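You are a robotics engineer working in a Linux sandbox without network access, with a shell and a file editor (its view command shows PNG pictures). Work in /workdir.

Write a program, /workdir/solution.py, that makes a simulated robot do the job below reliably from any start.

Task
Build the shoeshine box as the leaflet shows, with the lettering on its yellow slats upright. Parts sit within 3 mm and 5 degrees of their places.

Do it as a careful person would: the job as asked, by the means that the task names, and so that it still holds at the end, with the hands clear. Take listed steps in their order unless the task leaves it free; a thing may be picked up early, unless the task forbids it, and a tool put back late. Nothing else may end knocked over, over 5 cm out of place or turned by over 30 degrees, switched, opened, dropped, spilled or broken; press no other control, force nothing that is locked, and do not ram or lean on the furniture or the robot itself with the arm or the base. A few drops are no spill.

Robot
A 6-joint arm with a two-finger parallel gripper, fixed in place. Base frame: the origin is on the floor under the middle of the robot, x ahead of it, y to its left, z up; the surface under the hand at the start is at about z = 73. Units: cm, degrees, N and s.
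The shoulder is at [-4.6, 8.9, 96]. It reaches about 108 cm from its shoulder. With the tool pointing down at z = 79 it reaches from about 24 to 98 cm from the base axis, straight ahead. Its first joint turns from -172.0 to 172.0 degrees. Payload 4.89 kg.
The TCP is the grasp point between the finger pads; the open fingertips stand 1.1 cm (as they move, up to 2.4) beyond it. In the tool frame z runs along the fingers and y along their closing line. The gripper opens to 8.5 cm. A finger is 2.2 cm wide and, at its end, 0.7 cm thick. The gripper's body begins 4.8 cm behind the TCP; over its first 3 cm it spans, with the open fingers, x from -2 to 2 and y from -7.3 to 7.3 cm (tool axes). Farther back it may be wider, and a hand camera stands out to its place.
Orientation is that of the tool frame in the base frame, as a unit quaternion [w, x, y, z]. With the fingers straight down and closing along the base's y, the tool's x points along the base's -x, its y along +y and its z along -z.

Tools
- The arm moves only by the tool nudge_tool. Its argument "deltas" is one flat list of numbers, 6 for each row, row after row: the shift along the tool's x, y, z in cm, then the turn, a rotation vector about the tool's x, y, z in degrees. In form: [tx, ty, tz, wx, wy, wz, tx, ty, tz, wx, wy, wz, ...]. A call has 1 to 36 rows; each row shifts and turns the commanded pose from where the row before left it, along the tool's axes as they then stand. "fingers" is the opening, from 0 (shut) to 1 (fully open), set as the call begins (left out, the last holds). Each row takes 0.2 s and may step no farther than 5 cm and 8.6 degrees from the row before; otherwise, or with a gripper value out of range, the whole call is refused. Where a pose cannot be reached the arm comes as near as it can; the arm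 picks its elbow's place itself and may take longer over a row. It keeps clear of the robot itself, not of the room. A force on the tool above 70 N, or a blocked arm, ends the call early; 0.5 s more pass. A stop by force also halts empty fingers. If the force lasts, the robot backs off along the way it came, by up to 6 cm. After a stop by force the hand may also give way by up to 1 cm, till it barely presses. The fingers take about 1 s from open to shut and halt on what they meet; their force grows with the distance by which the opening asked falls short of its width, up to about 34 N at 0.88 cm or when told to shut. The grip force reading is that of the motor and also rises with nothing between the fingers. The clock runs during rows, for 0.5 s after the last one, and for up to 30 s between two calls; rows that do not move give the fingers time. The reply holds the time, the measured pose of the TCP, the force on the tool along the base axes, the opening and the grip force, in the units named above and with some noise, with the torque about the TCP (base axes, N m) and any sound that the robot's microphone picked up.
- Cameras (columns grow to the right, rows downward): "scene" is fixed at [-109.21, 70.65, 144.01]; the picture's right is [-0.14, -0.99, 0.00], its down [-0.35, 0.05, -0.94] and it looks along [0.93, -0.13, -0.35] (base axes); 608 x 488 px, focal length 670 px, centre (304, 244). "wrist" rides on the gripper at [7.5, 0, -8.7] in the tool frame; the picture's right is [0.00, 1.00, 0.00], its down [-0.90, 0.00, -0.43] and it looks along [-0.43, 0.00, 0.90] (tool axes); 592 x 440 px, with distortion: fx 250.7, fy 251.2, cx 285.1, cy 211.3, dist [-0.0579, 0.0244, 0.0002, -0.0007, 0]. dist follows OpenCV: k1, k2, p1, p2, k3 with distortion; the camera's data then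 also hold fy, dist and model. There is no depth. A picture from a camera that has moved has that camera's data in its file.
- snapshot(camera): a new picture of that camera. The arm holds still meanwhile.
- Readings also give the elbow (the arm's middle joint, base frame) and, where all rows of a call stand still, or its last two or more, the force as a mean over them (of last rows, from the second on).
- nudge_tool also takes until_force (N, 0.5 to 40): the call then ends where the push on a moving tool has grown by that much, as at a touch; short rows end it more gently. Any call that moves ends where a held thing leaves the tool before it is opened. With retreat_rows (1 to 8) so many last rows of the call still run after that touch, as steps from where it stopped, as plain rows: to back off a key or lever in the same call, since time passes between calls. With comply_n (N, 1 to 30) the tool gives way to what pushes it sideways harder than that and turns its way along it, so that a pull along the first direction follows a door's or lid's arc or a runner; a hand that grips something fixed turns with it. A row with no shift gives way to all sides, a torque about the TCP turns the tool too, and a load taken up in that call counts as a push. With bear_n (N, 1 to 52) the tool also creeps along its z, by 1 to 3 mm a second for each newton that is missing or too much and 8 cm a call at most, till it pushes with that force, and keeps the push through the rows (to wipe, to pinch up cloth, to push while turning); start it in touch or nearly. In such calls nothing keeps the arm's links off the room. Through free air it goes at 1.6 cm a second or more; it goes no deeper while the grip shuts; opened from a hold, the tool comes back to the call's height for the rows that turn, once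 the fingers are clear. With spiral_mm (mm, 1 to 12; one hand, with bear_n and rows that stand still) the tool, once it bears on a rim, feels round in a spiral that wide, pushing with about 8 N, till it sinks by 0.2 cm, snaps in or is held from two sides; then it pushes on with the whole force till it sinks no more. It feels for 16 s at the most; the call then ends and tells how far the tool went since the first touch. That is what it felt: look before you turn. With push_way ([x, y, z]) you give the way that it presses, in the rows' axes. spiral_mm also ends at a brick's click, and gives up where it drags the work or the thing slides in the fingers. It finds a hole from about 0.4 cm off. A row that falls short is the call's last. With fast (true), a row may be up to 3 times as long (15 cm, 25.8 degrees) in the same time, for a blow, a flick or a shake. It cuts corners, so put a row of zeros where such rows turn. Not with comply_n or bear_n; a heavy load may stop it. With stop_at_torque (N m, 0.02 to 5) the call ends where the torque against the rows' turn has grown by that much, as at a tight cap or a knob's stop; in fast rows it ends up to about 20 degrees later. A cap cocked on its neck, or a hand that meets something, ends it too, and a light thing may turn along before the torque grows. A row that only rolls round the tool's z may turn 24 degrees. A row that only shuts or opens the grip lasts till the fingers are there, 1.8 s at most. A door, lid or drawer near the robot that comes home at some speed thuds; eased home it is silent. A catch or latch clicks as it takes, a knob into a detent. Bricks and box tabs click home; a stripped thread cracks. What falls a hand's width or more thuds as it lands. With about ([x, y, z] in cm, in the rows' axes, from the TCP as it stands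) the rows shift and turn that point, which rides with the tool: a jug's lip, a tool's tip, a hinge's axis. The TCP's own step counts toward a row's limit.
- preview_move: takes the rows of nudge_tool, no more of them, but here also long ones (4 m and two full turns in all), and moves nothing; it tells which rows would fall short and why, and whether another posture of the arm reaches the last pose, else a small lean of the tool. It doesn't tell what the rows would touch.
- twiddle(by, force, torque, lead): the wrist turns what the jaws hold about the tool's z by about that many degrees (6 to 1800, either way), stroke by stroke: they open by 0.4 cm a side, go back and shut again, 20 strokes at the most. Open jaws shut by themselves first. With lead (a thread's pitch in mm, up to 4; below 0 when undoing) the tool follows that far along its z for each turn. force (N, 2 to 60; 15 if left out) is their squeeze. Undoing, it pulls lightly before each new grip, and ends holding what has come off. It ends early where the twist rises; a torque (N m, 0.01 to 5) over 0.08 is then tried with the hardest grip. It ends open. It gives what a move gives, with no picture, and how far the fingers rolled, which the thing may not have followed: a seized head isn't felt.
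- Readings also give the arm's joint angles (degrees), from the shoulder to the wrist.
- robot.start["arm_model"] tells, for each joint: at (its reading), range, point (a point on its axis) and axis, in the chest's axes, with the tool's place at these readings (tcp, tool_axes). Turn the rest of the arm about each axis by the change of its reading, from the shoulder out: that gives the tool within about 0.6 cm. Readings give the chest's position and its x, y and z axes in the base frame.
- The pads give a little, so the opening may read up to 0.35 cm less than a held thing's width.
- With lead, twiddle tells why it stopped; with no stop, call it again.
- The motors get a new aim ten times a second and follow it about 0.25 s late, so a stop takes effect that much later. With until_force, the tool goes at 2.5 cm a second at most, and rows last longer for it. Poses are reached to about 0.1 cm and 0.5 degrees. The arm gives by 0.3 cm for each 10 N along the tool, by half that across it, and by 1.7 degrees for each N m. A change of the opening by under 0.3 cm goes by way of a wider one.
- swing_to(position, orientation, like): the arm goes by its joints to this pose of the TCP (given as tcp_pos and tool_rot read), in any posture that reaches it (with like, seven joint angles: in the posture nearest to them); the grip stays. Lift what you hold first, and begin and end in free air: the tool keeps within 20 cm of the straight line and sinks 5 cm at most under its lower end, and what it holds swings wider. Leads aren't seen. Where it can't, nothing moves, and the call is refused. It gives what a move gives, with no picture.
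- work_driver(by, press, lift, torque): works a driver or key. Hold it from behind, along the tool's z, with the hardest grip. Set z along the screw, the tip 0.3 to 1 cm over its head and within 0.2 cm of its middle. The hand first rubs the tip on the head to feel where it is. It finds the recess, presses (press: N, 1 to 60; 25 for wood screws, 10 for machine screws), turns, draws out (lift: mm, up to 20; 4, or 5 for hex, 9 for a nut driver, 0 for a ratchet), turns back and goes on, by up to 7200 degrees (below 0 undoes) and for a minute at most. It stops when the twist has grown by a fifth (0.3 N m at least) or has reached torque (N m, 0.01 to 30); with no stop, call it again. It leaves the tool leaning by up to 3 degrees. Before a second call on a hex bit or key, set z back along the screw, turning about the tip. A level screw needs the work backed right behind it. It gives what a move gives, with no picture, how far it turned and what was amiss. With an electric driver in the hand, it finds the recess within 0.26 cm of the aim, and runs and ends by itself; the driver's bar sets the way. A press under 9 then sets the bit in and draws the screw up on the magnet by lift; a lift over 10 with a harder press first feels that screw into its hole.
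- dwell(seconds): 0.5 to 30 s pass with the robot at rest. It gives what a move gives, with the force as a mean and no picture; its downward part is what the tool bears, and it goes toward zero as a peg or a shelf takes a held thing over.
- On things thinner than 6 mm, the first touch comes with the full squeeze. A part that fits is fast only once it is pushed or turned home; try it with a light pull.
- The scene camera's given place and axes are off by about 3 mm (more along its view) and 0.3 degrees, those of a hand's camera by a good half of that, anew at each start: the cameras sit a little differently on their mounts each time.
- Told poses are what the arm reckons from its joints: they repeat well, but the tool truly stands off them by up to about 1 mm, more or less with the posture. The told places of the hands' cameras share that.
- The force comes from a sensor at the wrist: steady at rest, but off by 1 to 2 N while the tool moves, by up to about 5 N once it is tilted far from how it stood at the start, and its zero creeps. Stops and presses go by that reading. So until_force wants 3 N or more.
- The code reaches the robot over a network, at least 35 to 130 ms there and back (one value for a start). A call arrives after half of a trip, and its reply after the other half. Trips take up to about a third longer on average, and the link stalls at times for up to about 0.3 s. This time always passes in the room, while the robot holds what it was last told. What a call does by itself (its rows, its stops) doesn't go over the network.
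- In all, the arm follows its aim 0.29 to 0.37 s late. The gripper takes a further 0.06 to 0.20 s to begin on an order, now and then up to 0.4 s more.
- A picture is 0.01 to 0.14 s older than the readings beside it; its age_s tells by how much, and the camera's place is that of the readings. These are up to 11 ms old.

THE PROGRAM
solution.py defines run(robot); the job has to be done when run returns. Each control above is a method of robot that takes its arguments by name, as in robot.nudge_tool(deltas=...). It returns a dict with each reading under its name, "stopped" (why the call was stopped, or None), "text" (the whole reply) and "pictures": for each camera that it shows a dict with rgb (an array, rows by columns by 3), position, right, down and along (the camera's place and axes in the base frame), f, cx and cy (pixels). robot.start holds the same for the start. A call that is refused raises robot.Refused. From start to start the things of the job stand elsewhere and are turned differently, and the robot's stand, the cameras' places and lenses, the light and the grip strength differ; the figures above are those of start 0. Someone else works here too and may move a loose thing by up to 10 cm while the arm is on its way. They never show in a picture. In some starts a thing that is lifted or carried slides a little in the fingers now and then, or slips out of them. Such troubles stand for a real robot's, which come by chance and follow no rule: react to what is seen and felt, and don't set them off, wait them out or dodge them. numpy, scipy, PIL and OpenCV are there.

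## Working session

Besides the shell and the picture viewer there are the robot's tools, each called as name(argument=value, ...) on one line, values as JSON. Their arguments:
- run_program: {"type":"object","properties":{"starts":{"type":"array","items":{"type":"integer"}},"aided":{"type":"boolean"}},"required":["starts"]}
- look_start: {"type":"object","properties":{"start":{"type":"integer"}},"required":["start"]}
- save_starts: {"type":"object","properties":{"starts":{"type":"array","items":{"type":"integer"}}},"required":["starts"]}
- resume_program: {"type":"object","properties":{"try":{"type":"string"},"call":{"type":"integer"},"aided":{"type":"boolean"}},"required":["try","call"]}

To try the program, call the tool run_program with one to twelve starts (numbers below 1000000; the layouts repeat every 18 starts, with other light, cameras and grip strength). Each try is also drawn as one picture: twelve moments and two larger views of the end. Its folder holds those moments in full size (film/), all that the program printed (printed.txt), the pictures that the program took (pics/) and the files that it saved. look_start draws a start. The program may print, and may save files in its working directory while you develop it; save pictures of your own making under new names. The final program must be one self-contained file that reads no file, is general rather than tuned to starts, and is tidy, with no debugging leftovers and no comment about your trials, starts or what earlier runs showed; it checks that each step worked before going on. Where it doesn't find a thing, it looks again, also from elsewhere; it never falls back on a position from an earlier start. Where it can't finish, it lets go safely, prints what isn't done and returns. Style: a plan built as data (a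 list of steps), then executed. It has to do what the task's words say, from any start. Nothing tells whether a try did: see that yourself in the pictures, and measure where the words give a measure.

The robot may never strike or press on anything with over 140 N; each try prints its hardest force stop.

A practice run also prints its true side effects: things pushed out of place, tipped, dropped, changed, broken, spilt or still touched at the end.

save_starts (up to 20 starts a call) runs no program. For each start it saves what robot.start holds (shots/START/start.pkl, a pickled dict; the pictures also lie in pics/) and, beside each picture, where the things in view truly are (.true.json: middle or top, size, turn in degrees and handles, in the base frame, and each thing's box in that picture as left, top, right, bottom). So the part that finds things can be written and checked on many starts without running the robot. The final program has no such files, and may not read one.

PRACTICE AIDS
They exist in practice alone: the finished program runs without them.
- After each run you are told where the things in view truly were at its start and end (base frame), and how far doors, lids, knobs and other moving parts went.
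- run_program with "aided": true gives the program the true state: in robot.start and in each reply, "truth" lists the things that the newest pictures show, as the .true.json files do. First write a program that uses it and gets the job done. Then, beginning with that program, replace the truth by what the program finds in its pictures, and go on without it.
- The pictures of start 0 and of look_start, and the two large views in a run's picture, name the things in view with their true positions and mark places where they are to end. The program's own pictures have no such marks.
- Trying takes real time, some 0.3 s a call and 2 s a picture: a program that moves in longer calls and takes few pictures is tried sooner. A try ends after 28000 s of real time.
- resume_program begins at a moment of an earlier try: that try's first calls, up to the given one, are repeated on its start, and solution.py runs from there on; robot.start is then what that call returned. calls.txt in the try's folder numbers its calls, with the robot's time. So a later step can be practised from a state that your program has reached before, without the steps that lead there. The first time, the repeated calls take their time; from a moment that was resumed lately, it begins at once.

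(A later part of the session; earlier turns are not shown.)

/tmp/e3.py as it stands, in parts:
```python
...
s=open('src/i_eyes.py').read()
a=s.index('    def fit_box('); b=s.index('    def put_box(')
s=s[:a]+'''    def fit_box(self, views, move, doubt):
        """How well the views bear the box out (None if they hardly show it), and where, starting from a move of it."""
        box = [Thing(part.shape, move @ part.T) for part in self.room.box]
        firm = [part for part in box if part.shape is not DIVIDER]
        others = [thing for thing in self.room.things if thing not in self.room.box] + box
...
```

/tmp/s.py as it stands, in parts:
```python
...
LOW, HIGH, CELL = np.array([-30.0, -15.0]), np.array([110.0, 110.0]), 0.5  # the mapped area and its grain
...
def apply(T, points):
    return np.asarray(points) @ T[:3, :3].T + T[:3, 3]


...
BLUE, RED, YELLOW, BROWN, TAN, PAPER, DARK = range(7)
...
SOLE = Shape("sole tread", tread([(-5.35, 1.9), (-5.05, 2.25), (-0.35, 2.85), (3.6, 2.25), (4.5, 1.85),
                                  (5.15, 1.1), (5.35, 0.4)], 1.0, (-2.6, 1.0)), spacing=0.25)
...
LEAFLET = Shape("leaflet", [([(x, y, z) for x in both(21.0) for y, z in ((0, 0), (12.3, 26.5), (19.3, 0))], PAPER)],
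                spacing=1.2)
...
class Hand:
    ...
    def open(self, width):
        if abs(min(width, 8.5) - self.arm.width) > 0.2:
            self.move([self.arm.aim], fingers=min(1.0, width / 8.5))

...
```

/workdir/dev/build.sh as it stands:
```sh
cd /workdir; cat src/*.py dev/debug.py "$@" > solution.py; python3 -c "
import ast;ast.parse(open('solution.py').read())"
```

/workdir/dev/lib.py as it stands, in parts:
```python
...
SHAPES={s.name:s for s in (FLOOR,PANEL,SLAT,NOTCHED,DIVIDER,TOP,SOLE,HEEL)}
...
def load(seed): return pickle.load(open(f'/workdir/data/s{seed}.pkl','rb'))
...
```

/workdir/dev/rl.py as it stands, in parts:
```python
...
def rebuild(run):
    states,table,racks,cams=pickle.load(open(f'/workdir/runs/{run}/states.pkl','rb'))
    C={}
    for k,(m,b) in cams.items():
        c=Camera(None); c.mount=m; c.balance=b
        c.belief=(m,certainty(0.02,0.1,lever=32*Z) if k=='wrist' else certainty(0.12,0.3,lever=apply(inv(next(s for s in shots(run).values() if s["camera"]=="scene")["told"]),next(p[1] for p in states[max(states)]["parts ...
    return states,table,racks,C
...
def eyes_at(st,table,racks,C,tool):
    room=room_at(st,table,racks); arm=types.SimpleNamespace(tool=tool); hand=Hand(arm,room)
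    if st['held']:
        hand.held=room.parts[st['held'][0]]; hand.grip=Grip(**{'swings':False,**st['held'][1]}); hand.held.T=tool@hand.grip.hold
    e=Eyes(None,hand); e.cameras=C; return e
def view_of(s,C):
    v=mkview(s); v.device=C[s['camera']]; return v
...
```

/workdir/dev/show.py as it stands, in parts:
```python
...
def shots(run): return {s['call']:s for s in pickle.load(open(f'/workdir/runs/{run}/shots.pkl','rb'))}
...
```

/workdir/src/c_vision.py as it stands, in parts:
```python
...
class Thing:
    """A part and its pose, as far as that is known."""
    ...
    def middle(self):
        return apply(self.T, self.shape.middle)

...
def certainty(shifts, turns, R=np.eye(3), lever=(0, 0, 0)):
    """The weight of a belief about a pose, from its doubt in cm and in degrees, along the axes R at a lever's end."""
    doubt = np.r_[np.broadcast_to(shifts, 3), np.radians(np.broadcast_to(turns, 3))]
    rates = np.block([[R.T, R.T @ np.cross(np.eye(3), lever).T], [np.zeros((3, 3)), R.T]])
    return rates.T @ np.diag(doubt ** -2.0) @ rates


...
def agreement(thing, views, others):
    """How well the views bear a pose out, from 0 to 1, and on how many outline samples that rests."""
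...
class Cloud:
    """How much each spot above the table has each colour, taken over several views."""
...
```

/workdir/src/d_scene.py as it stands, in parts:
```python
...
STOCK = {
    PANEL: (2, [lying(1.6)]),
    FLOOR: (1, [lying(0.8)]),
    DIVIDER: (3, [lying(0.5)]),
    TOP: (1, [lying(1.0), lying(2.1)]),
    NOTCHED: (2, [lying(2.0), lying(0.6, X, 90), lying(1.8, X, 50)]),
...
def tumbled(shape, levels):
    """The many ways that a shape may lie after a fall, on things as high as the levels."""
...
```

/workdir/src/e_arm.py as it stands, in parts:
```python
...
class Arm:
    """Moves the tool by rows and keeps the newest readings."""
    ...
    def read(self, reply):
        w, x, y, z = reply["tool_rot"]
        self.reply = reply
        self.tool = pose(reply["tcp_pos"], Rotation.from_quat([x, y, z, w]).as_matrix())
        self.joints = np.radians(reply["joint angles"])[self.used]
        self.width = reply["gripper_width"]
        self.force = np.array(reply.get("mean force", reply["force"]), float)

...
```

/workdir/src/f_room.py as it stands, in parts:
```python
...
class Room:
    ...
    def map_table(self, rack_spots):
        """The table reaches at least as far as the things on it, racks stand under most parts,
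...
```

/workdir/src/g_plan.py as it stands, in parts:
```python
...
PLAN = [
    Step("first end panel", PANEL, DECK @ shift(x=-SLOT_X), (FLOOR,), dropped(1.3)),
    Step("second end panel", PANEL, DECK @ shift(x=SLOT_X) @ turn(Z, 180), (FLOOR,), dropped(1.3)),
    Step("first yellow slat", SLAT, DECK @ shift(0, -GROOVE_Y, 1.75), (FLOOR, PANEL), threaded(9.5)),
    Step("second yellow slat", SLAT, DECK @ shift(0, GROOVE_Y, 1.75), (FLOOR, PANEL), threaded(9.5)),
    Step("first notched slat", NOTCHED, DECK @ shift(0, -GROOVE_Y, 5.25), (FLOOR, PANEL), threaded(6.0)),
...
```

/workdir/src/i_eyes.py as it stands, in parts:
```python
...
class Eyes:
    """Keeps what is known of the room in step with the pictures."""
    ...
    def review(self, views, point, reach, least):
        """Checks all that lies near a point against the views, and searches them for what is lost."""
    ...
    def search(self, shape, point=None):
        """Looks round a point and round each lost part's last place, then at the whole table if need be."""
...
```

```bash
cd /workdir && ls dev; cat dev/rs.py | head -30; cat dev/drop.py; sed -n 1,200p dev/debug.py | cut -c1-200
```

```text
b1.py
b2.py
build.sh
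c1.py
c2.py
c3.py
colstat.py
d1.py
debug.py
det.py
detall.sh
drop.py
ed.py
exlib.py
fit0.py
lg.sh
lib.py
mkref.py
mont.py
ortho.py
plot.py
r_sits.py
rb.py
rb2.py
ri.py
rl.py
rp.py
rs.py
rv.py
rv2.py
rv3.py
show.py
t1.py
t2.py
t3.py
t4.py
t5.py
t6.py
t7.py
t8.py
walls.py
# replays the first search after each slip: rs.py RUN...
import sys; _b=sys.argv[1:]; sys.argv=['x','lib']
exec(open('/workdir/dev/rl.py').read())
import re
for run in _b:
    S=shots(run); states,table,racks,C=rebuild(run); lines=open(f'/workdir/runs/{run}/log.txt').read().split('\n')
    for i,l in enumerate(lines):
        if 'slipped out' not in l: continue
        c=int(re.match(r'\[(\d+)',l)[1]); calls=[k for k in sorted(S) if k>c][:4]
        name=re.search(r': the (.*) slipped',l)[1]
        tr=[m for m in lines[max(0,i-6):i+3] if 'TRUTH '+name in m]
        if len(calls)<4 or any(S[k]['camera']!='wrist' for k in calls) or calls[-1]>c+14: continue
        e=eyes_at(states[calls[0]],table,racks,C,S[calls[-1]]['tool']); views=[view_of(S[k],C) for k in calls]
        lost=[p for p in e.room.parts if p.lost]; point=np.mean([S[k]['tool'][:3,3] for k in calls],0); t=time.time(); point=point+float(os.environ.get('OFF',0))
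        e.review(views,point,23.0,float(os.environ.get('LEAST',0.45)))
        print(run,c,tr[-1].split('TRUTH')[1].split('off')[0] if tr else name,'=>',*[('LOST' if p.lost else f'{p.middle.round(1)} tilt {np.degrees(np.arccos(p.T[2,2])):.0f} q {agreement(p,views,e.room.things)[0]:.2f}') for p in lost if p.shape.name==name],f'{time.time()-t:.0f}s',flush=True)


# practice harness: lets chosen parts fall once while they are carried
_DROPS, _LAST = (6, 8), 9
_dropped, _insert = set(), Workshop.insert


def _dropping(self, step):
    room, hand, arm, part = self.room, self.hand, self.arm, self.hand.held
    _state["talk"] = False
    if step in _dropped or PLAN.index(step) not in _DROPS:
        return _insert(self, step)
    _dropped.add(step)
    rng = np.random.default_rng(int(abs(room.floor.T[0, 3]) * 1e4) + PLAN.index(step))
    flip = next(flip for flip in part.shape.flips if can_seat(room, step, part, hand.grip.hold @ flip, hand.grip.width - 0.2, 0.55))
    goal = raised(room.floor.T @ step.seat @ step.way[0], HOVER) @ inv(hand.grip.hold @ flip)
    across, down = room.route(arm.aim, goal, (arm.width, arm.width), part, hand.grip.hold)
    path = across + down
    hand.move(path[:max(1, int(rng.uniform(0.0, 0.9) * len(path)))])
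    trace("DROP", part.shape.name, part.middle.round(1))
    arm.follow([arm.aim], fingers=min(1, (arm.width + 0.5) / 8.5))
    arm.follow([arm.aim], fingers=0.0)
    hand.move([arm.aim] * 3)


Workshop.insert = _dropping
del PLAN[_LAST:]


# ================= development hooks
import pickle, time, traceback, sys
np.set_printoptions(precision=2, suppress=True, linewidth=200)
_log, _moves = open("log.txt", "w"), open("moves.txt", "w")
_state = dict(calls=0, last={}, shots=[], t0=time.process_time(), shop=None)


def trace(*words):
    print(f"[{_state['calls']}]", *words, file=_log, flush=True)


def note(*words):
    trace("NOTE", *words)
    if sys.exc_info()[0] not in (None, Trouble):
        trace(traceback.format_exc())
    if _state.get("talk", True):
        print(*words, flush=True)


_KEYS = {"stopped", "text", "time", "tcp_pos", "tool_rot", "force", "mean force", "ft_torque", "gripper_width", "gripper_force", "joint angles", "elbow",
         "joints allow a turn about the tool's z of", "chest position", "chest axes", "truth", "pictures", "taken"}


class Spy:
    def __init__(self, robot):
        self._r = robot
        self.start, self.Refused = robot.start, robot.Refused

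    def __getattr__(self, name):
        def call(**k):
            reply = getattr(self._r, name)(**k)
            _state["calls"] += 1
            if "tcp_pos" in reply:
                w, x, y, z = reply["tool_rot"]
                _state["tool"] = pose(reply["tcp_pos"], Rotation.from_quat([x, y, z, w]).as_matrix())
                print(_state["calls"], reply["time"], len(k.get("deltas", [])) // 6, {a: round(b, 2) for a, b in k.items() if a != "deltas"}, reply["tcp_pos"], reply.get("mean force", reply["force"]),
                      reply["ft_torque"], reply["gripper_width"], (reply["stopped"] or "")[:45], file=_moves, flush=True)
            extra = {key: v for key, v in reply.items() if key not in _KEYS and name != "preview_move" and not key.startswith("stopped")}
            if extra or reply.get("stopped"):
                trace("STOP", extra or "", (reply.get("stopped") or "")[:50], reply.get("tcp_pos"), reply.get("force"))
            for t in reply.get("truth") or []:
                if t["name"] in ("leaflet", "white tray"):
                    continue
                known = _state["last"].setdefault(t["name"], [])
                entry = (t["centre"], t["yaw"], t["tilt"])
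                if not any(np.abs(np.subtract(e[0], entry[0])).max() < 0.25 and abs(e[2] - entry[2]) < 2.5 and abs(wrap(e[1] - entry[1])) < 2.5 for e in known):
                    shop = _state["shop"]
                    if shop.room.table.any():
                        mine = [th for th in shop.room.things if th.shape.name == t["name"]]
                        poses = [Thing(th.shape, _state['tool'] @ shop.hand.grip.hold) if th is shop.hand.held else th for th in mine]
                        d = min((np.subtract(t["centre"], th.middle) for th in poses), key=np.linalg.norm, default=np.ones(3) * 99)
                        if np.linalg.norm(d) > 0.25 and np.abs(d - _state.get("d", 0)).max() > 0.25:
                            trace("TRUTH", t["name"], *entry, "off", d.round(2))
                        _state["d"] = d
                    known.append(entry)
            return reply
        return call


def _wrap(owner, name, before=None, after=None):
    inner = getattr(owner, name) if not isinstance(owner, dict) else owner[name]

    def outer(*a, **k):
        memo = before(*a, **k) if before else None
        result = None
        try:
            result = inner(*a, **k)
            return result
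        finally:
            if after:
                after(memo, result, *a, **k)
    owner.__setitem__(name, outer) if isinstance(owner, dict) else setattr(owner, name, outer)


def _delta(A, B, shape):
    return (apply(B, shape.middle) - apply(A, shape.middle)).round(2), np.degrees(rotvec(B @ inv(A))).round(1)


def _q(thing, views):
    return [(round(float(q), 2), n) for q, n in (agreement(thing, [v], _state["shop"].room.things) for v in views)]


def _save(memo, view, eyes, camera="wrist"):
    _state["shots"].append(dict(call=_state["calls"], camera=camera, told=view.told, f=view.f, centre=view.centre, tool=view.tool, width=view.width,
                                jpg=cv2.imencode(".jpg", np.uint8(view.image.clip(0, 255)), [cv2.IMWRITE_JPEG_QUALITY, 96])[1], clear=np.packbits(view.clear),
                                mount=view.device.mount.copy(), balance=view.device.balance.copy(),
                                things=[(t.shape.name, t.T.copy(), t is eyes.hand.held) for t in eyes.room.things]))
    _state.setdefault("states", {})[_state["calls"]] = _dump()


def _dump():
    shop = _state["shop"]
    room, hand = shop.room, shop.hand
    return dict(parts=[(p.shape.name, p.T, p.lost, p.moves, p.doubts) for p in room.parts], leaflet=room.leaflet.T, bumps=list(room.bumps),
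                built={s.name: room.parts.index(p) for s, p in room.built.items()}, aim=shop.arm.aim, origin=shop.origins,
                held=hand.held and (room.parts.index(hand.held), dict(vars(hand.grip))))


def _job(memo, job, room, step):
    if job:
        trace(step.name, "JOB", job.action, job.thing.shape.name, job.thing.middle.round(1), "tilt", round(tilt(job.thing.T)),
              *(("cost", round(job.grip.cost, 1), "w", job.grip.width, round(job.grip.opening, 1), "slant", round(slant(job.thing.T @ job.grip.hand))) if job.grip else (job.given[2],)), f"{time.proces


_wrap(Workshop, "__init__", after=lambda m, r, shop, robot: _state.update(shop=shop))
_wrap(Eyes, "look", after=_save)
_wrap(globals(), "next_job", lambda *a: time.process_time(), _job)
_wrap(Eyes, "confirm", lambda e, th, *a: th.T, lambda T, r, e, th, views, *a: trace("  confirm", th.shape.name, _q(th, views), *_delta(T, th.T, th.shape)))
_wrap(Eyes, "check_load", lambda e, v: e.hand.grip.hold, lambda H, r, e, views: trace("  load", _q(e.hand.held, views), *_delta(H, e.hand.grip.hold, e.hand.held.shape), "bite", round(e.hand.grip.bite,
_wrap(Eyes, "fit_box", after=lambda m, r, e, *a, **k: r and ((r[0] or 0) < 0.5 or gap(r[1], e.room.floor.T)[0] > 0.12) and trace("  box", r[0] and round(r[0], 2), *_delta(e.room.floor.T, r[1], FLOOR))
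_wrap(Eyes, "sits", after=lambda m, r, e, step, part, views: trace("  sits", step.name, r, _q(part, views), *_delta(e.room.floor.T @ step.seat, part.T, part.shape)))
_wrap(Eyes, "check_loose", lambda e, *a: [(p, p.T) for p in e.room.loose],
      lambda m, r, e, views, *a: [trace("  loose", p.shape.name, p.lost, _q(p, views), *_delta(T, p.T, p.shape)) for p, T in m if p.lost or p.T is not T])
_wrap(Eyes, "recognise", lambda e, *a: [p for p in e.room.parts if p.lost],
      lambda m, r, e, shape, att, cloud, views, least: [trace("  found", p.shape.name, p.middle.round(1), round(heading(p.T[:3, 0])), "up", p.T[2, :3].round(2), round(agreement(p, views, e.room.things
                                                        for p in m if not p.lost and e.room.table.any()])
_wrap(Eyes, "survey", after=lambda m, r, e: trace("survey", len(e.room.things), [(c.mount[:3, 3].round(2), np.degrees(rotvec(c.mount)).round(2)) for c in e.cameras.values()]))
_wrap(Hand, "press", after=lambda m, r, hand, goal: trace("  press", round(hand.arm.tool[2, 3] - goal[2, 3], 2), hand.arm.force, hand.arm.reply["ft_torque"]))
_wrap(Hand, "close_on", after=lambda m, r, hand, th, grip: trace("  closed", hand.arm.width, hand.arm.force, (inv(th.T @ grip.hand) @ hand.arm.tool)[:3, 3].round(2)))
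for _name in ("set_down", "stand_up", "let_go", "inspect"):
    _wrap(Workshop, _name, lambda *a, _name=_name: trace(" ", _name))
_run = run


def run(robot):
    try:
        _run(Spy(robot))
    except Exception:
        note(traceback.format_exc()[-900:])
    trace("cpu", round(time.process_time() - _state["t0"]), "pictures", len(_state["shots"]))
    pickle.dump(_state["shots"], open("shots.pkl", "wb"))
    room = _state["shop"].room
    pickle.dump((_state["states"], room.table, room.racks, {k: (c.mount, c.balance) for k, c in _state["shop"].eyes.cameras.items()}), open("states.pkl", "wb"))
```

```bash
cd /workdir && cat > dev/mkresume.py <<'EOF'
# mkresume.py RUN CALL -> dev/resume.py: a harness that starts from the believed state of the first picture at/after CALL
import sys,pickle,base64,zlib
run,call=sys.argv[1],int(sys.argv[2])
states,table,racks,cams=pickle.load(open(f'/workdir/runs/{run}/states.pkl','rb'))
st=states[min(k for k in states if k>=call)]
start=pickle.load(open(f'/workdir/shots/{int(run.split("start")[1])%18}/start.pkl','rb'))
start={k:v for k,v in start.items() if k not in('pictures','truth')}
import json,numpy as np
blob=base64.b64encode(zlib.compress(json.dumps((st,np.uint8(table),np.uint8(racks),cams,start),default=lambda a:a.tolist()).encode())).decode()
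open('/workdir/dev/resume.py','w').write('''

import base64, zlib, types, json
_st, _table, _racks, _cams, _start = json.loads(zlib.decompress(base64.b64decode("%s")))
_arm_init = Arm.__init__


def _init(self, robot):
    _arm_init(self, types.SimpleNamespace(start=_start))
    self.robot = robot
    self.read(robot.start if "tcp_pos" in robot.start else robot.dwell(seconds=0.5))
    self.aim = self.tool.copy()


def _survey(self):
    room = self.room
    for p, (n, T, lost, moves, doubts) in zip(room.parts, _st["parts"]):
        p.T, p.lost, p.moves, p.doubts = np.array(T), lost, moves, doubts
    room.leaflet = Thing(LEAFLET, np.array(_st["leaflet"]))
    room.built = {s: room.parts[_st["built"][s.name]] for s in PLAN if s.name in _st["built"]}
    room.map_table([])
    room.table, room.racks = np.array(_table, bool), np.array(_racks, bool)
    room.indoors |= ndimage.distance_transform_edt(~room.table) * CELL < 15
    for k, (m, b) in _cams.items():
        c = self.cameras[k]
        c.mount, c.balance = np.array(m), np.array(b)
        c.belief = c.mount, certainty(0.02, 0.1, lever=32 * Z) if k == "wrist" else certainty(0.12, 0.3, lever=[0, 0, 160])


Arm.__init__, Eyes.survey = _init, _survey
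'''%blob)
EOF
python dev/mkresume.py 021_start91 502 && sh dev/build.sh dev/resume.py && sed -n 498,504p runs/021_start91/calls.txt
```

```text
498 889.2 s snapshot
499 889.3 s snapshot
500 892.3 s nudge_tool
501 893.7 s nudge_tool
502 895.4 s nudge_tool
503 901.0 s nudge_tool
504 903.2 s nudge_tool
```

resume_program(try="021_start91", call=502)

```text
start 91: the program ran to its end; ended at 1502 s after 162 calls; force stops 0; side effects: none; picture: runs/022_start91/film.png
truly, at the start (base frame, cm): floor board middle [35.4, 47.4, 73.8], turned 166.0 degrees; end panel middle [46.4, 23.9, 81.4], turned -45.0 degrees; end panel middle [51.7, 18.6, 81.4], turned -45.0 degrees; yellow slat middle [19.1, 56.2, 75.2], turned 45.0 degrees; notched slat middle [12.7, 62.5, 75.2], turned 45.0 degrees; yellow slat middle [15.9, 59.4, 75.2], turned 45.0 degrees; notched slat middle [9.5, 65.7, 75.2], turned 45.0 degrees; divider middle [58.3, 37.5, 77.6], turned -45.0 degrees; divider middle [61.7, 34.1, 77.6], turned -45.0 degrees; divider middle [65.1, 30.7, 77.6], turned -45.0 degrees; top board middle [0.5, 76.5, 74.6], turned 9.0 degrees; sole tread middle [31.4, 78.4, 74.3], turned 70.0 degrees; heel tread middle [21.7, 85.7, 74.5], turned 168.0 degrees
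truly, at the end (base frame, cm): floor board middle [35.4, 47.4, 73.8], turned 166.0 degrees; end panel middle [45.7, 44.9, 81.4], turned 166.0 degrees; end panel middle [25.1, 49.9, 81.4], turned -14.0 degrees; yellow slat middle [36.9, 53.2, 76.3], turned 166.0 degrees; notched slat middle [36.9, 53.2, 79.8], turned 166.0 degrees; yellow slat middle [34.0, 41.5, 76.3], turned 166.0 degrees; notched slat middle [34.0, 41.5, 79.8], turned 166.0 degrees; divider middle [40.3, 46.2, 78.7], turned -14.0 degrees; divider middle [30.6, 48.4, 78.7], turned -14.0 degrees; divider middle [35.5, 47.3, 78.7], turned -14.0 degrees; top board middle [35.4, 47.3, 88.8], turned 166.0 degrees; sole tread middle [26.6, 79.1, 75.2], turned 99.0 degrees; heel tread middle [42.0, 45.7, 89.9], turned 166.0 degrees; leaflet middle [66.7, 60.3, 86.3], turned -57.0 degrees
sole tread: no part can be taken to its seat
sole tread: the sole tread is not to be found
sole tread: the sole tread is not to be found
sole tread: the sole tread is not to be found
Not done: sole tread
```

```bash
cd /workdir && cat runs/022_start91/log.txt | cut -c1-200 | head -40; python dev/show.py 022_start91 1 3 5 7 -z
```

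```text
[9]   found sole tread [38.5 50.5 74.9] 158 up [-0.01  0.03  1.  ] 0.76
[9] NOTE sole tread: no part can be taken to its seat
[9]   let_go
[60] NOTE sole tread: the sole tread is not to be found
[60]   let_go
[110] NOTE sole tread: the sole tread is not to be found
[110]   let_go
[160] NOTE sole tread: the sole tread is not to be found
[162] NOTE Not done: sole tread
[162] cpu 1807 pictures 70
```

View /workdir/v/show.png

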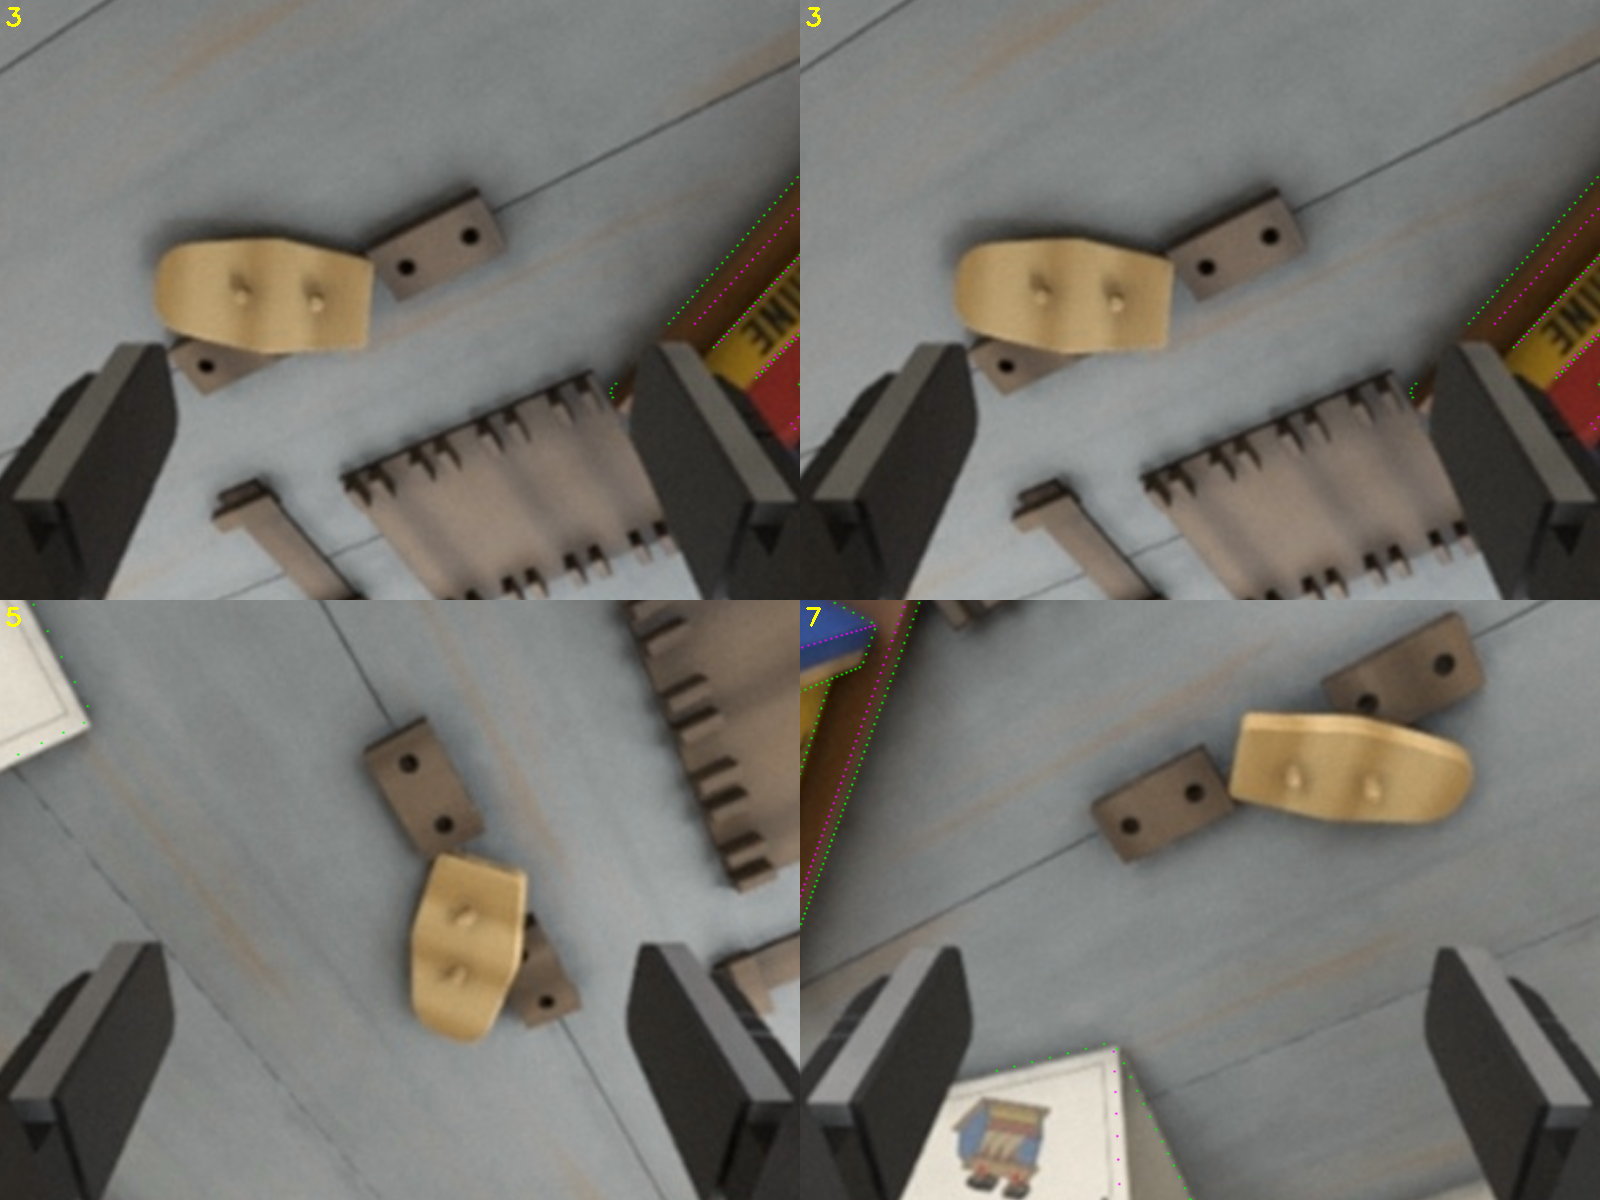

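```bash
cd /workdir; sed -n '/^def template/,$p' src/c_vision.py; cat > dev/e1.py <<'EOF'
import sys; sys.argv=['x','lib']
exec(open('/workdir/dev/rl.py').read())
for run,c in (('022_start91',1),('021_start91',502)):
    S=shots(run); states,table,racks,C=rebuild('021_start91'); states=pickle.load(open(f'/workdir/runs/{run}/states.pkl','rb'))[0]
    calls=[k for k in sorted(S) if k>c][:4]; print(calls,[S[k]['tool'][:3,3] for k in calls],[S[k]['balance'] for k in calls][:1])
    e=eyes_at(states[calls[0]],table,racks,C,S[calls[-1]]['tool']); views=[view_of(S[k],C) for k in calls]
    lost=[p for p in e.room.parts if p.lost]; point=lost[0].middle; print(point,lost[0].doubts); t=time.time()
    e.review(views,point,23.0,0.45)
    print(*[('LOST' if p.lost else f'{p.middle.round(1)} tilt {np.degrees(np.arccos(p.T[2,2])):.0f} q {agreement(p,views,e.room.things)}') for p in lost],f'{time.time()-t:.0f}s',flush=True)
EOF
python dev/e1.py
```

```text
def template(shape, attitude):
    """Points of a shape and around it, with the colours that they should and should not have."""
    colour, R = shape.colours[0], attitude[:3, :3]
    rng = np.random.default_rng(0)
    upper = shape.edge_normals @ R[2]
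    rim = rng.permutation(np.flatnonzero((upper.max(1) > 0.4) & (shape.edge_colour == colour)))[:60]
    side = shape.edge_normals[rim, upper[rim].argmin(1)]
    inside = shape.edge[rim] - 0.1 * side
    around = shape.edge[rim] + 0.08 * shape.radius ** 0.5 * 3 * side + 0.3 * R[2]
    skin = np.flatnonzero((shape.skin_normal @ R[2] > -0.5) & (shape.skin_colour == colour))[:50]
    rubber = np.flatnonzero((shape.skin_normal @ R[2] > 0.7) & (shape.skin_colour == DARK))[:30]
    around = around[shape.distance(around) > 0.3]
    groups = [(inside, colour, 0.4), (shape.skin[skin], colour, 0.4), (around, colour, -0.6),
              (shape.edge[rim], EDGE, 0.5), (around + 0.5 * R[2], EDGE, -0.3)]
    if len(rubber):
        core = shape.middle + 0.7 * (shape.skin[rubber] - shape.middle)
        groups = [(inside, colour, 1.0), (core, colour, -0.8), (around, colour, -0.5), (shape.edge[rim], EDGE, 0.5)]
    if shape is LEAFLET:
        sheet = shape.skin[(shape.skin[:, 2] < 8) & (shape.skin_normal[:, 1] < -0.5)][:80]
        foot = block(np.linspace(-20, 20, 30), [0], [0])
        groups = [(foot, EDGE, 0.4), (sheet, PAPER, 0.9), (foot - 1.5 * Y, PAPER, -0.4), (foot - 1.5 * Y, EDGE, -0.3)]
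        for x in both(21):
            side = np.linspace((x, 0, 0), (x, 7.4, 15.9), 16)
            groups += [(side, EDGE, 0.4), (side[:6] * (1.08, 1, 0), PAPER, -0.2)]
    return (np.vstack([g[0] for g in groups]), np.concatenate([np.full(len(g[0]), g[1]) for g in groups]),
            np.concatenate([np.full(len(g[0]), g[2] / len(g[0])) for g in groups]))


def search(cloud, shape, attitude, most):
    """The best places and turns for a shape that lies in a given way, with their scores."""
    points, colours, weights = template(shape, attitude)
    points = apply(attitude, points)
    sure = np.flatnonzero((weights > 0) & (colours == colours[0]))
    anchor = points[sure[np.linalg.norm(points[sure] - points[sure].mean(0), axis=1).argmin()]]
    spots = cloud.spots(colours[0], anchor[2], 0.25)
    if not len(spots):
        return []
    bases = cloud.cells(spots - cloud.low, 0)
    symmetric = any(abs((attitude @ flip @ inv(attitude))[2, 2] - 1) < 0.01 for flip in shape.flips[1:])
    yaws = np.arange(0, 180 if symmetric else 360, np.clip(35 / shape.radius, 2, 8))
    values = cloud.values.ravel()
    scores = np.array([values.take(bases[:, None] + cloud.cells(apply(turn(Z, yaw), points - anchor), colours),
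                                   mode="clip") @ np.float32(weights) for yaw in yaws])
    found = []
    for flat in np.argsort(-scores.ravel())[:6000]:
        i, j = divmod(flat, len(spots))
        T = pose([*spots[j, :2], anchor[2]]) @ turn(Z, yaws[i]) @ pose(-anchor) @ attitude
        if scores[i, j] < max(0.1, 0.4 * scores.max()) or len(found) == most:
            break
        middle = apply(T, shape.middle)
        if all(shape.distance([apply(inv(other), middle)])[0] > 0.8 for _, other in found):
            found.append((scores[i, j], T))
    return found


def polish(cloud, thing):
    """Lets a pose climb to where the cloud fits it best, tilting as well; gives the score."""
    points, colours, weights = template(thing.shape, thing.T)
    rng = np.random.default_rng(0)
    arms = np.maximum(np.ptp(thing.shape.corners, axis=0)[[1, 0, 0]], np.ptp(thing.shape.corners, axis=0)[[2, 2, 1]])
    spread = np.r_[0.4, 0.4, 0.4, 0.9 / arms]
    for shrink in 0.85 ** np.arange(12):
        steps = rng.normal(size=(50, 6)) * spread * shrink
        turns = Rotation.from_rotvec(steps[:, 3:] @ thing.T[:3, :3].T)
        local = (points - thing.shape.middle) @ thing.T[:3, :3].T
        trials = np.einsum("nij,pj->npi", turns.as_matrix(), local) + (thing.middle + steps[:, :3])[:, None]
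        scores = cloud.smooth(trials, colours) @ weights
        best = np.argsort(-scores)[:8]
        thing.T = thing.motion(np.r_[steps[best, :3].mean(0), turns[best].as_rotvec().mean(0)]) @ thing.T
    return scores[best].mean()
[3, 5, 7, 9] [array([37.25, 75.02, 94.96]), array([33.19, 67.66, 94.94]), array([25.74, 71.72, 94.94]), array([29.84, 79.12, 94.91])] [array([1.019, 0.99 , 0.992])]
[31.475 73.395 96.542] 0
[26.6 79.1 75.3] tilt 155 q (np.float64(0.7306074412794398), 611) 9s
[506, 508, 510, 512] [array([37.29, 74.7 , 94.94]), array([33.22, 67.3 , 94.96]), array([25.78, 71.44, 95.01]), array([29.88, 78.9 , 95.01])] [array([1.019, 0.99 , 0.992], dtype=float32)]
[31.475 73.395 96.542] 0
[26.6 79.  75.2] tilt 155 q (np.float64(0.7280339256522026), 609) 9s
```

```bash
cd /workdir && cat > dev/e2.py <<'EOF'
import sys; sys.argv=['x','lib']
exec(open('/workdir/dev/rl.py').read())
run='022_start91'
S=shots(run); states,table,racks,C=rebuild('021_start91'); states=pickle.load(open(f'/workdir/runs/{run}/states.pkl','rb'))[0]
print([(k,S[k]['tool'][:3,3].round().tolist()) for k in sorted(S) if k<62])
calls=[k for k in sorted(S) if 9<k<=60][:15]
e=eyes_at(states[calls[0]],table,racks,C,S[calls[-1]]['tool']); views=[view_of(S[k],C) for k in calls]
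room=e.room; sole=[p for p in room.parts if p.shape is SOLE][0]; print(sole.T, sole.lost,[p.lost for p in room.parts])
first=[view_of(S[k],C) for k in (3,5,7,9)]
print('false', [agreement(sole,[v],room.things) for v in first],agreement(sole,first,room.things))
t=time.time(); alike=[th for th in room.things if th.shape.colours[0]==TAN]; cloud=Cloud(views,LOW,HIGH,alike); print('cloud',time.time()-t)
att=STOCK[SOLE][1]+tumbled(SOLE,np.arange(0,16.8+2,1.6)); print(len(att))
t=time.time(); rough=[(sc,T) for a in tumbled(SOLE,[0,1.6]) for sc,T in search(cloud,SOLE,a,5)]; print('search',time.time()-t,len(tumbled(SOLE,[0,1.6])))
for sc,T in sorted(rough,key=lambda e:-e[0])[:25]: print(round(sc,2),apply(T,SOLE.middle).round(1),T[2,:3].round(2))
EOF
python dev/e2.py
```

```text
[(3, [37.0, 75.0, 95.0]), (5, [33.0, 68.0, 95.0]), (7, [26.0, 72.0, 95.0]), (9, [30.0, 79.0, 95.0]), (12, [39.0, 56.0, 95.0]), (14, [32.0, 51.0, 95.0]), (16, [38.0, 44.0, 95.0]), (18, [45.0, 50.0, 95.0]), (21, [56.0, 13.0, 104.0]), (23, [46.0, 33.0, 104.0]), (26, [28.0, 47.0, 104.0]), (29, [6.0, 54.0, 104.0]), (31, [-1.0, 76.0, 104.0]), (33, [23.0, 74.0, 104.0]), (35, [45.0, 65.0, 104.0]), (37, [63.0, 50.0, 104.0]), (39, [70.0, 27.0, 104.0]), (41, [63.0, 33.0, 104.0]), (43, [40.0, 64.0, 104.0]), (46, [-5.0, 61.0, 104.0]), (49, [23.0, 80.0, 104.0]), (51, [57.0, 65.0, 104.0]), (54, [78.0, 35.0, 104.0]), (56, [46.0, 19.0, 104.0]), (58, [34.0, 34.0, 104.0]), (60, [19.0, 48.0, 104.0])]
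[[-0.926 -0.377 -0.004 38.487]
 [ 0.376 -0.926  0.029 50.464]
 [-0.015  0.025  1.    74.821]
 [ 0.     0.     0.     1.   ]] True [False, False, False, False, False, False, False, False, False, False, False, True, False]
false [(np.float64(0.41220130650360404), 20), (np.float64(0.677186077199722), 15), (np.float64(0.7645971689233204), 18), (np.float64(0.42477492257720484), 20)] (np.float64(0.7392720135807197), 73)
cloud 1.8364989757537842
916
search 44.86411190032959 152
0.72 [40.1 41.  77.2] [-0.71 -0.5   0.5 ]
0.72 [41.1 43.3 79.9] [-0.93  0.26 -0.26]
0.72 [60.8 58.4 78.5] [ 0.93 -0.14 -0.35]
0.72 [38.3 45.4 80.3] [ 0.93  0.26 -0.26]
0.71 [33.8 47.4 80.3] [ 0.93  0.26 -0.26]
0.71 [68.3 48.1 78.5] [ 0.93 -0.14 -0.35]
0.71 [62.8 59.4 78.4] [-1.  0.  0.]
0.71 [36.6 45.8 79.9] [-0.93  0.26 -0.26]
0.71 [41.3 43.2 79.9] [-0.93 -0.14 -0.35]
0.71 [33.3 47.  80.1] [ 0.93 -0.14 -0.35]
0.7 [34.2 46.5 78.4] [-1.  0.  0.]
0.7 [34.3 47.3 80.3] [ 0.93 -0.37 -0.  ]
0.7 [38.1 42.7 77.5] [ 0.71  0.   -0.71]
0.7 [38.5 39.9 78. ] [0.93 0.   0.37]
0.7 [69.3 46.8 78. ] [0.93 0.   0.37]
0.7 [38.3 45.9 80.1] [ 0.93 -0.14 -0.35]
0.7 [40.  41.7 78.7] [ 0.93  0.26 -0.26]
0.7 [39.6 39.5 79.6] [0.93 0.   0.37]
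0.7 [40.2 39.2 79.6] [-0.93  0.    0.37]
0.7 [61.8 58.6 78. ] [0.93 0.   0.37]
0.7 [60.7 59.  79.6] [0.93 0.   0.37]
0.7 [33.6 47.  79.9] [-0.93 -0.14 -0.35]
0.7 [40.  40.8 79.9] [-1.  0.  0.]
0.69 [38.6 42.2 78.2] [ 0.71  0.5  -0.5 ]
0.69 [39.6 39.1 78.2] [-0.93  0.35  0.14]
```

```bash
cd /workdir && grep -c "slipped out" runs/01[5-9]_*/log.txt runs/02[01]_*/log.txt | grep -v ":0" | tr '\n' ' '; echo; ls runs/01[5-9]*/states.pkl | wc -l; python - <<'EOF'
exec(open('/workdir/dev/lib.py').read())
print({n:len(s.edge) for n,s in SHAPES.items()})
EOF
R=$(grep -l "slipped out" runs/01[789]_*/log.txt runs/02[01]_*/log.txt | cut -d/ -f2); set -- $R; echo $#; A=$(echo "$R" | awk 'NR%2'); B=$(echo "$R" | awk 'NR%2==0'); (timeout 570 python dev/rs.py $A > /tmp/rsA0.txt 2>&1 &) ; timeout 560 python dev/rs.py $B > /tmp/rsB0.txt 2>&1; sleep 5; cat /tmp/rsA0.txt /tmp/rsB0.txt | cut -c1-170
```

```text
runs/015_start37/log.txt:1 runs/015_start42/log.txt:3 runs/016_start46/log.txt:4 runs/016_start47/log.txt:4 runs/016_start49/log.txt:4 runs/016_start50/log.txt:4 runs/017_start54/log.txt:1 runs/017_start55/log.txt:1 runs/017_start59/log.txt:2 runs/017_start60/log.txt:1 runs/017_start65/log.txt:1 runs/018_start54/log.txt:1 runs/018_start55/log.txt:1 runs/018_start56/log.txt:2 runs/018_start57/log.txt:2 runs/018_start58/log.txt:1 runs/018_start59/log.txt:2 runs/019_start46/log.txt:1 runs/019_start55/log.txt:3 runs/019_start56/log.txt:2 runs/019_start58/log.txt:1 runs/019_start64/log.txt:3 runs/019_start65/log.txt:1 runs/020_start68/log.txt:1 runs/020_start70/log.txt:2 runs/020_start71/log.txt:2 runs/020_start72/log.txt:1 runs/020_start81/log.txt:1 runs/021_start82/log.txt:2 runs/021_start84/log.txt:2 runs/021_start85/log.txt:1 runs/021_start89/log.txt:1 runs/021_start91/log.txt:1 runs/021_start93/log.txt:4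 
36
{'floor board': 596, 'end panel': 552, 'yellow slat': 356, 'notched slat': 496, 'divider': 284, 'top board': 508, 'sole tread': 503, 'heel tread': 451}
28
017_start54 547 top board => [20.3 73.3 75.1] tilt 0 q 0.86 1s
017_start59 569  top board [55.8, 45.1, 89.4] -126.0 3  => [55.9 45.1 89.4] tilt 3 q 0.85 52s
017_start59 592  top board [55.8, 45.4, 88.8] -126.0 0  => [55.9 45.4 88.8] tilt 0 q 0.85 38s
017_start65 274  divider [65.9, 23.7, 75.8] -135.0 95  => [65.8 23.7 75.7] tilt 96 q 0.87 11s
018_start55 41  end panel [-21.4, -61.4, 1.0] 32.0 90  => LOST 5s
018_start57 41  end panel [51.0, 40.5, 75.4] -94.0 86  => [50.9 40.6 75.3] tilt 86 q 0.72 15s
018_start57 136  end panel [69.1, 21.6, 75.0] 135.0 103  => [69.1 21.6 74.9] tilt 103 q 0.79 14s
018_start59 41  end panel [55.4, 36.4, 75.6] -13.0 90  => [55.4 36.4 75.5] tilt 90 q 0.74 14s
018_start59 137  end panel [47.7, -6.5, 7.4] -27.0 90  => LOST 4s
019_start55 276  divider [40.2, 45.9, 81.8] -14.0 29  => [40.2 45.9 81.8] tilt 29 q 0.78 55s
019_start55 330  divider [62.2, 34.6, 77.6] -45.0 0  => [62.1 34.5 77.6] tilt 0 q 0.81 1s
019_start55 395  divider [58.7, 44.3, 75.0] -45.0 91  => [58.7 44.3 75. ] tilt 91 q 0.84 46s
019_start58 255  divider [39.9, 39.6, 80.7] -162.0 76  => [39.9 39.6 80.9] tilt 75 q 0.54 44s
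019_start65 258  divider [43.0, 29.7, 82.3] -170.0 62  => [42.9 29.7 82.3] tilt 62 q 0.85 48s
020_start70 251 divider => [65.6 37.7 77.6] tilt 0 q 0.67 41s
020_start70 376 top board => [ 8.  79.1 74.6] tilt 6 q 0.74 1s
017_start55 209 notched slat => [ 9.5 65.8 75.3] tilt 0 q 0.81 1s
017_start60 535  sole tread [44.5, 70.7, 74.2] -33.0 23  => [44.5 70.8 74.3] tilt 24 q 0.75 1s
018_start54 41  end panel [19.8, 18.0, 4.4] 43.0 115  => LOST 6s
018_start56 40  end panel [48.3, 40.6, 75.6] -116.0 90  => [48.4 40.6 75.5] tilt 90 q 0.68 17s
018_start56 106  end panel [37.5, 40.4, 75.6] -63.0 90  => [37.6 40.3 75.5] tilt 90 q 0.72 64s
018_start58 42  end panel [35.8, 15.2, 75.0] -45.0 90  => [36.  15.2 74.9] tilt 90 q 0.64 18s
019_start46 253  divider [42.6, 34.6, 82.3] -163.0 65  => [42.5 34.6 82.2] tilt 65 q 0.88 44s
019_start56 256  divider [76.4, 46.1, 78.0] -100.0 79  => [76.5 46.1 78. ] tilt 79 q 0.82 10s
019_start56 465 divider => [39.3 46.7 79.9] tilt 8 q 0.63 41s
019_start64 259  divider [46.7, 39.8, 78.3] 115.0 82  => [46.7 39.9 78.3] tilt 82 q 0.79 46s
019_start64 307  divider [46.4, 39.0, 78.4] 140.0 78  => [46.4 39.1 78.4] tilt 78 q 0.83 47s
019_start64 1280 divider => [72.7 24.2 77.6] tilt 0 q 0.78 1s
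020_start68 291  divider [62.6, 46.7, 74.1] 45.0 102  => [62.6 46.7 74.2] tilt 101 q 0.82 11s
020_start71 508  sole tread [19.9, 69.7, 74.2] -59.0 23  => [19.8 69.8 74.2] tilt 23 q 0.74 1s
020_start71 535  sole tread [19.0, 69.5, 74.2] -48.0 23  => [18.9 69.5 74.2] tilt 23 q 0.77 1s
020_start81 438  heel tread [33.4, 91.5, 74.5] 178.0 25  => [33.4 91.5 74.5] tilt 27 q 0.73 1s
021_start84 196 yellow slat => [31.8 55.3 74.7] tilt 0 q 0.84 1s
021_start84 471 heel tread => [33.8 79.9 74.8] tilt 169 q 0.74 25s
021_start89 313 divider => [58.1 30.5 77.6] tilt 0 q 0.77 1s
021_start93 38 sole tread => [53.5 70.9 74.1] tilt 24 q 0.54 17s
021_start93 545 sole tread => [53.8 71.  74.2] tilt 25 q 0.51 15s
021_start93 567 sole tread => [55.1 72.7 74.1] tilt 23 q 0.69 16s
021_start93 592 sole tread => [55.3 73.4 74.1] tilt 4 q 0.59 14s
```

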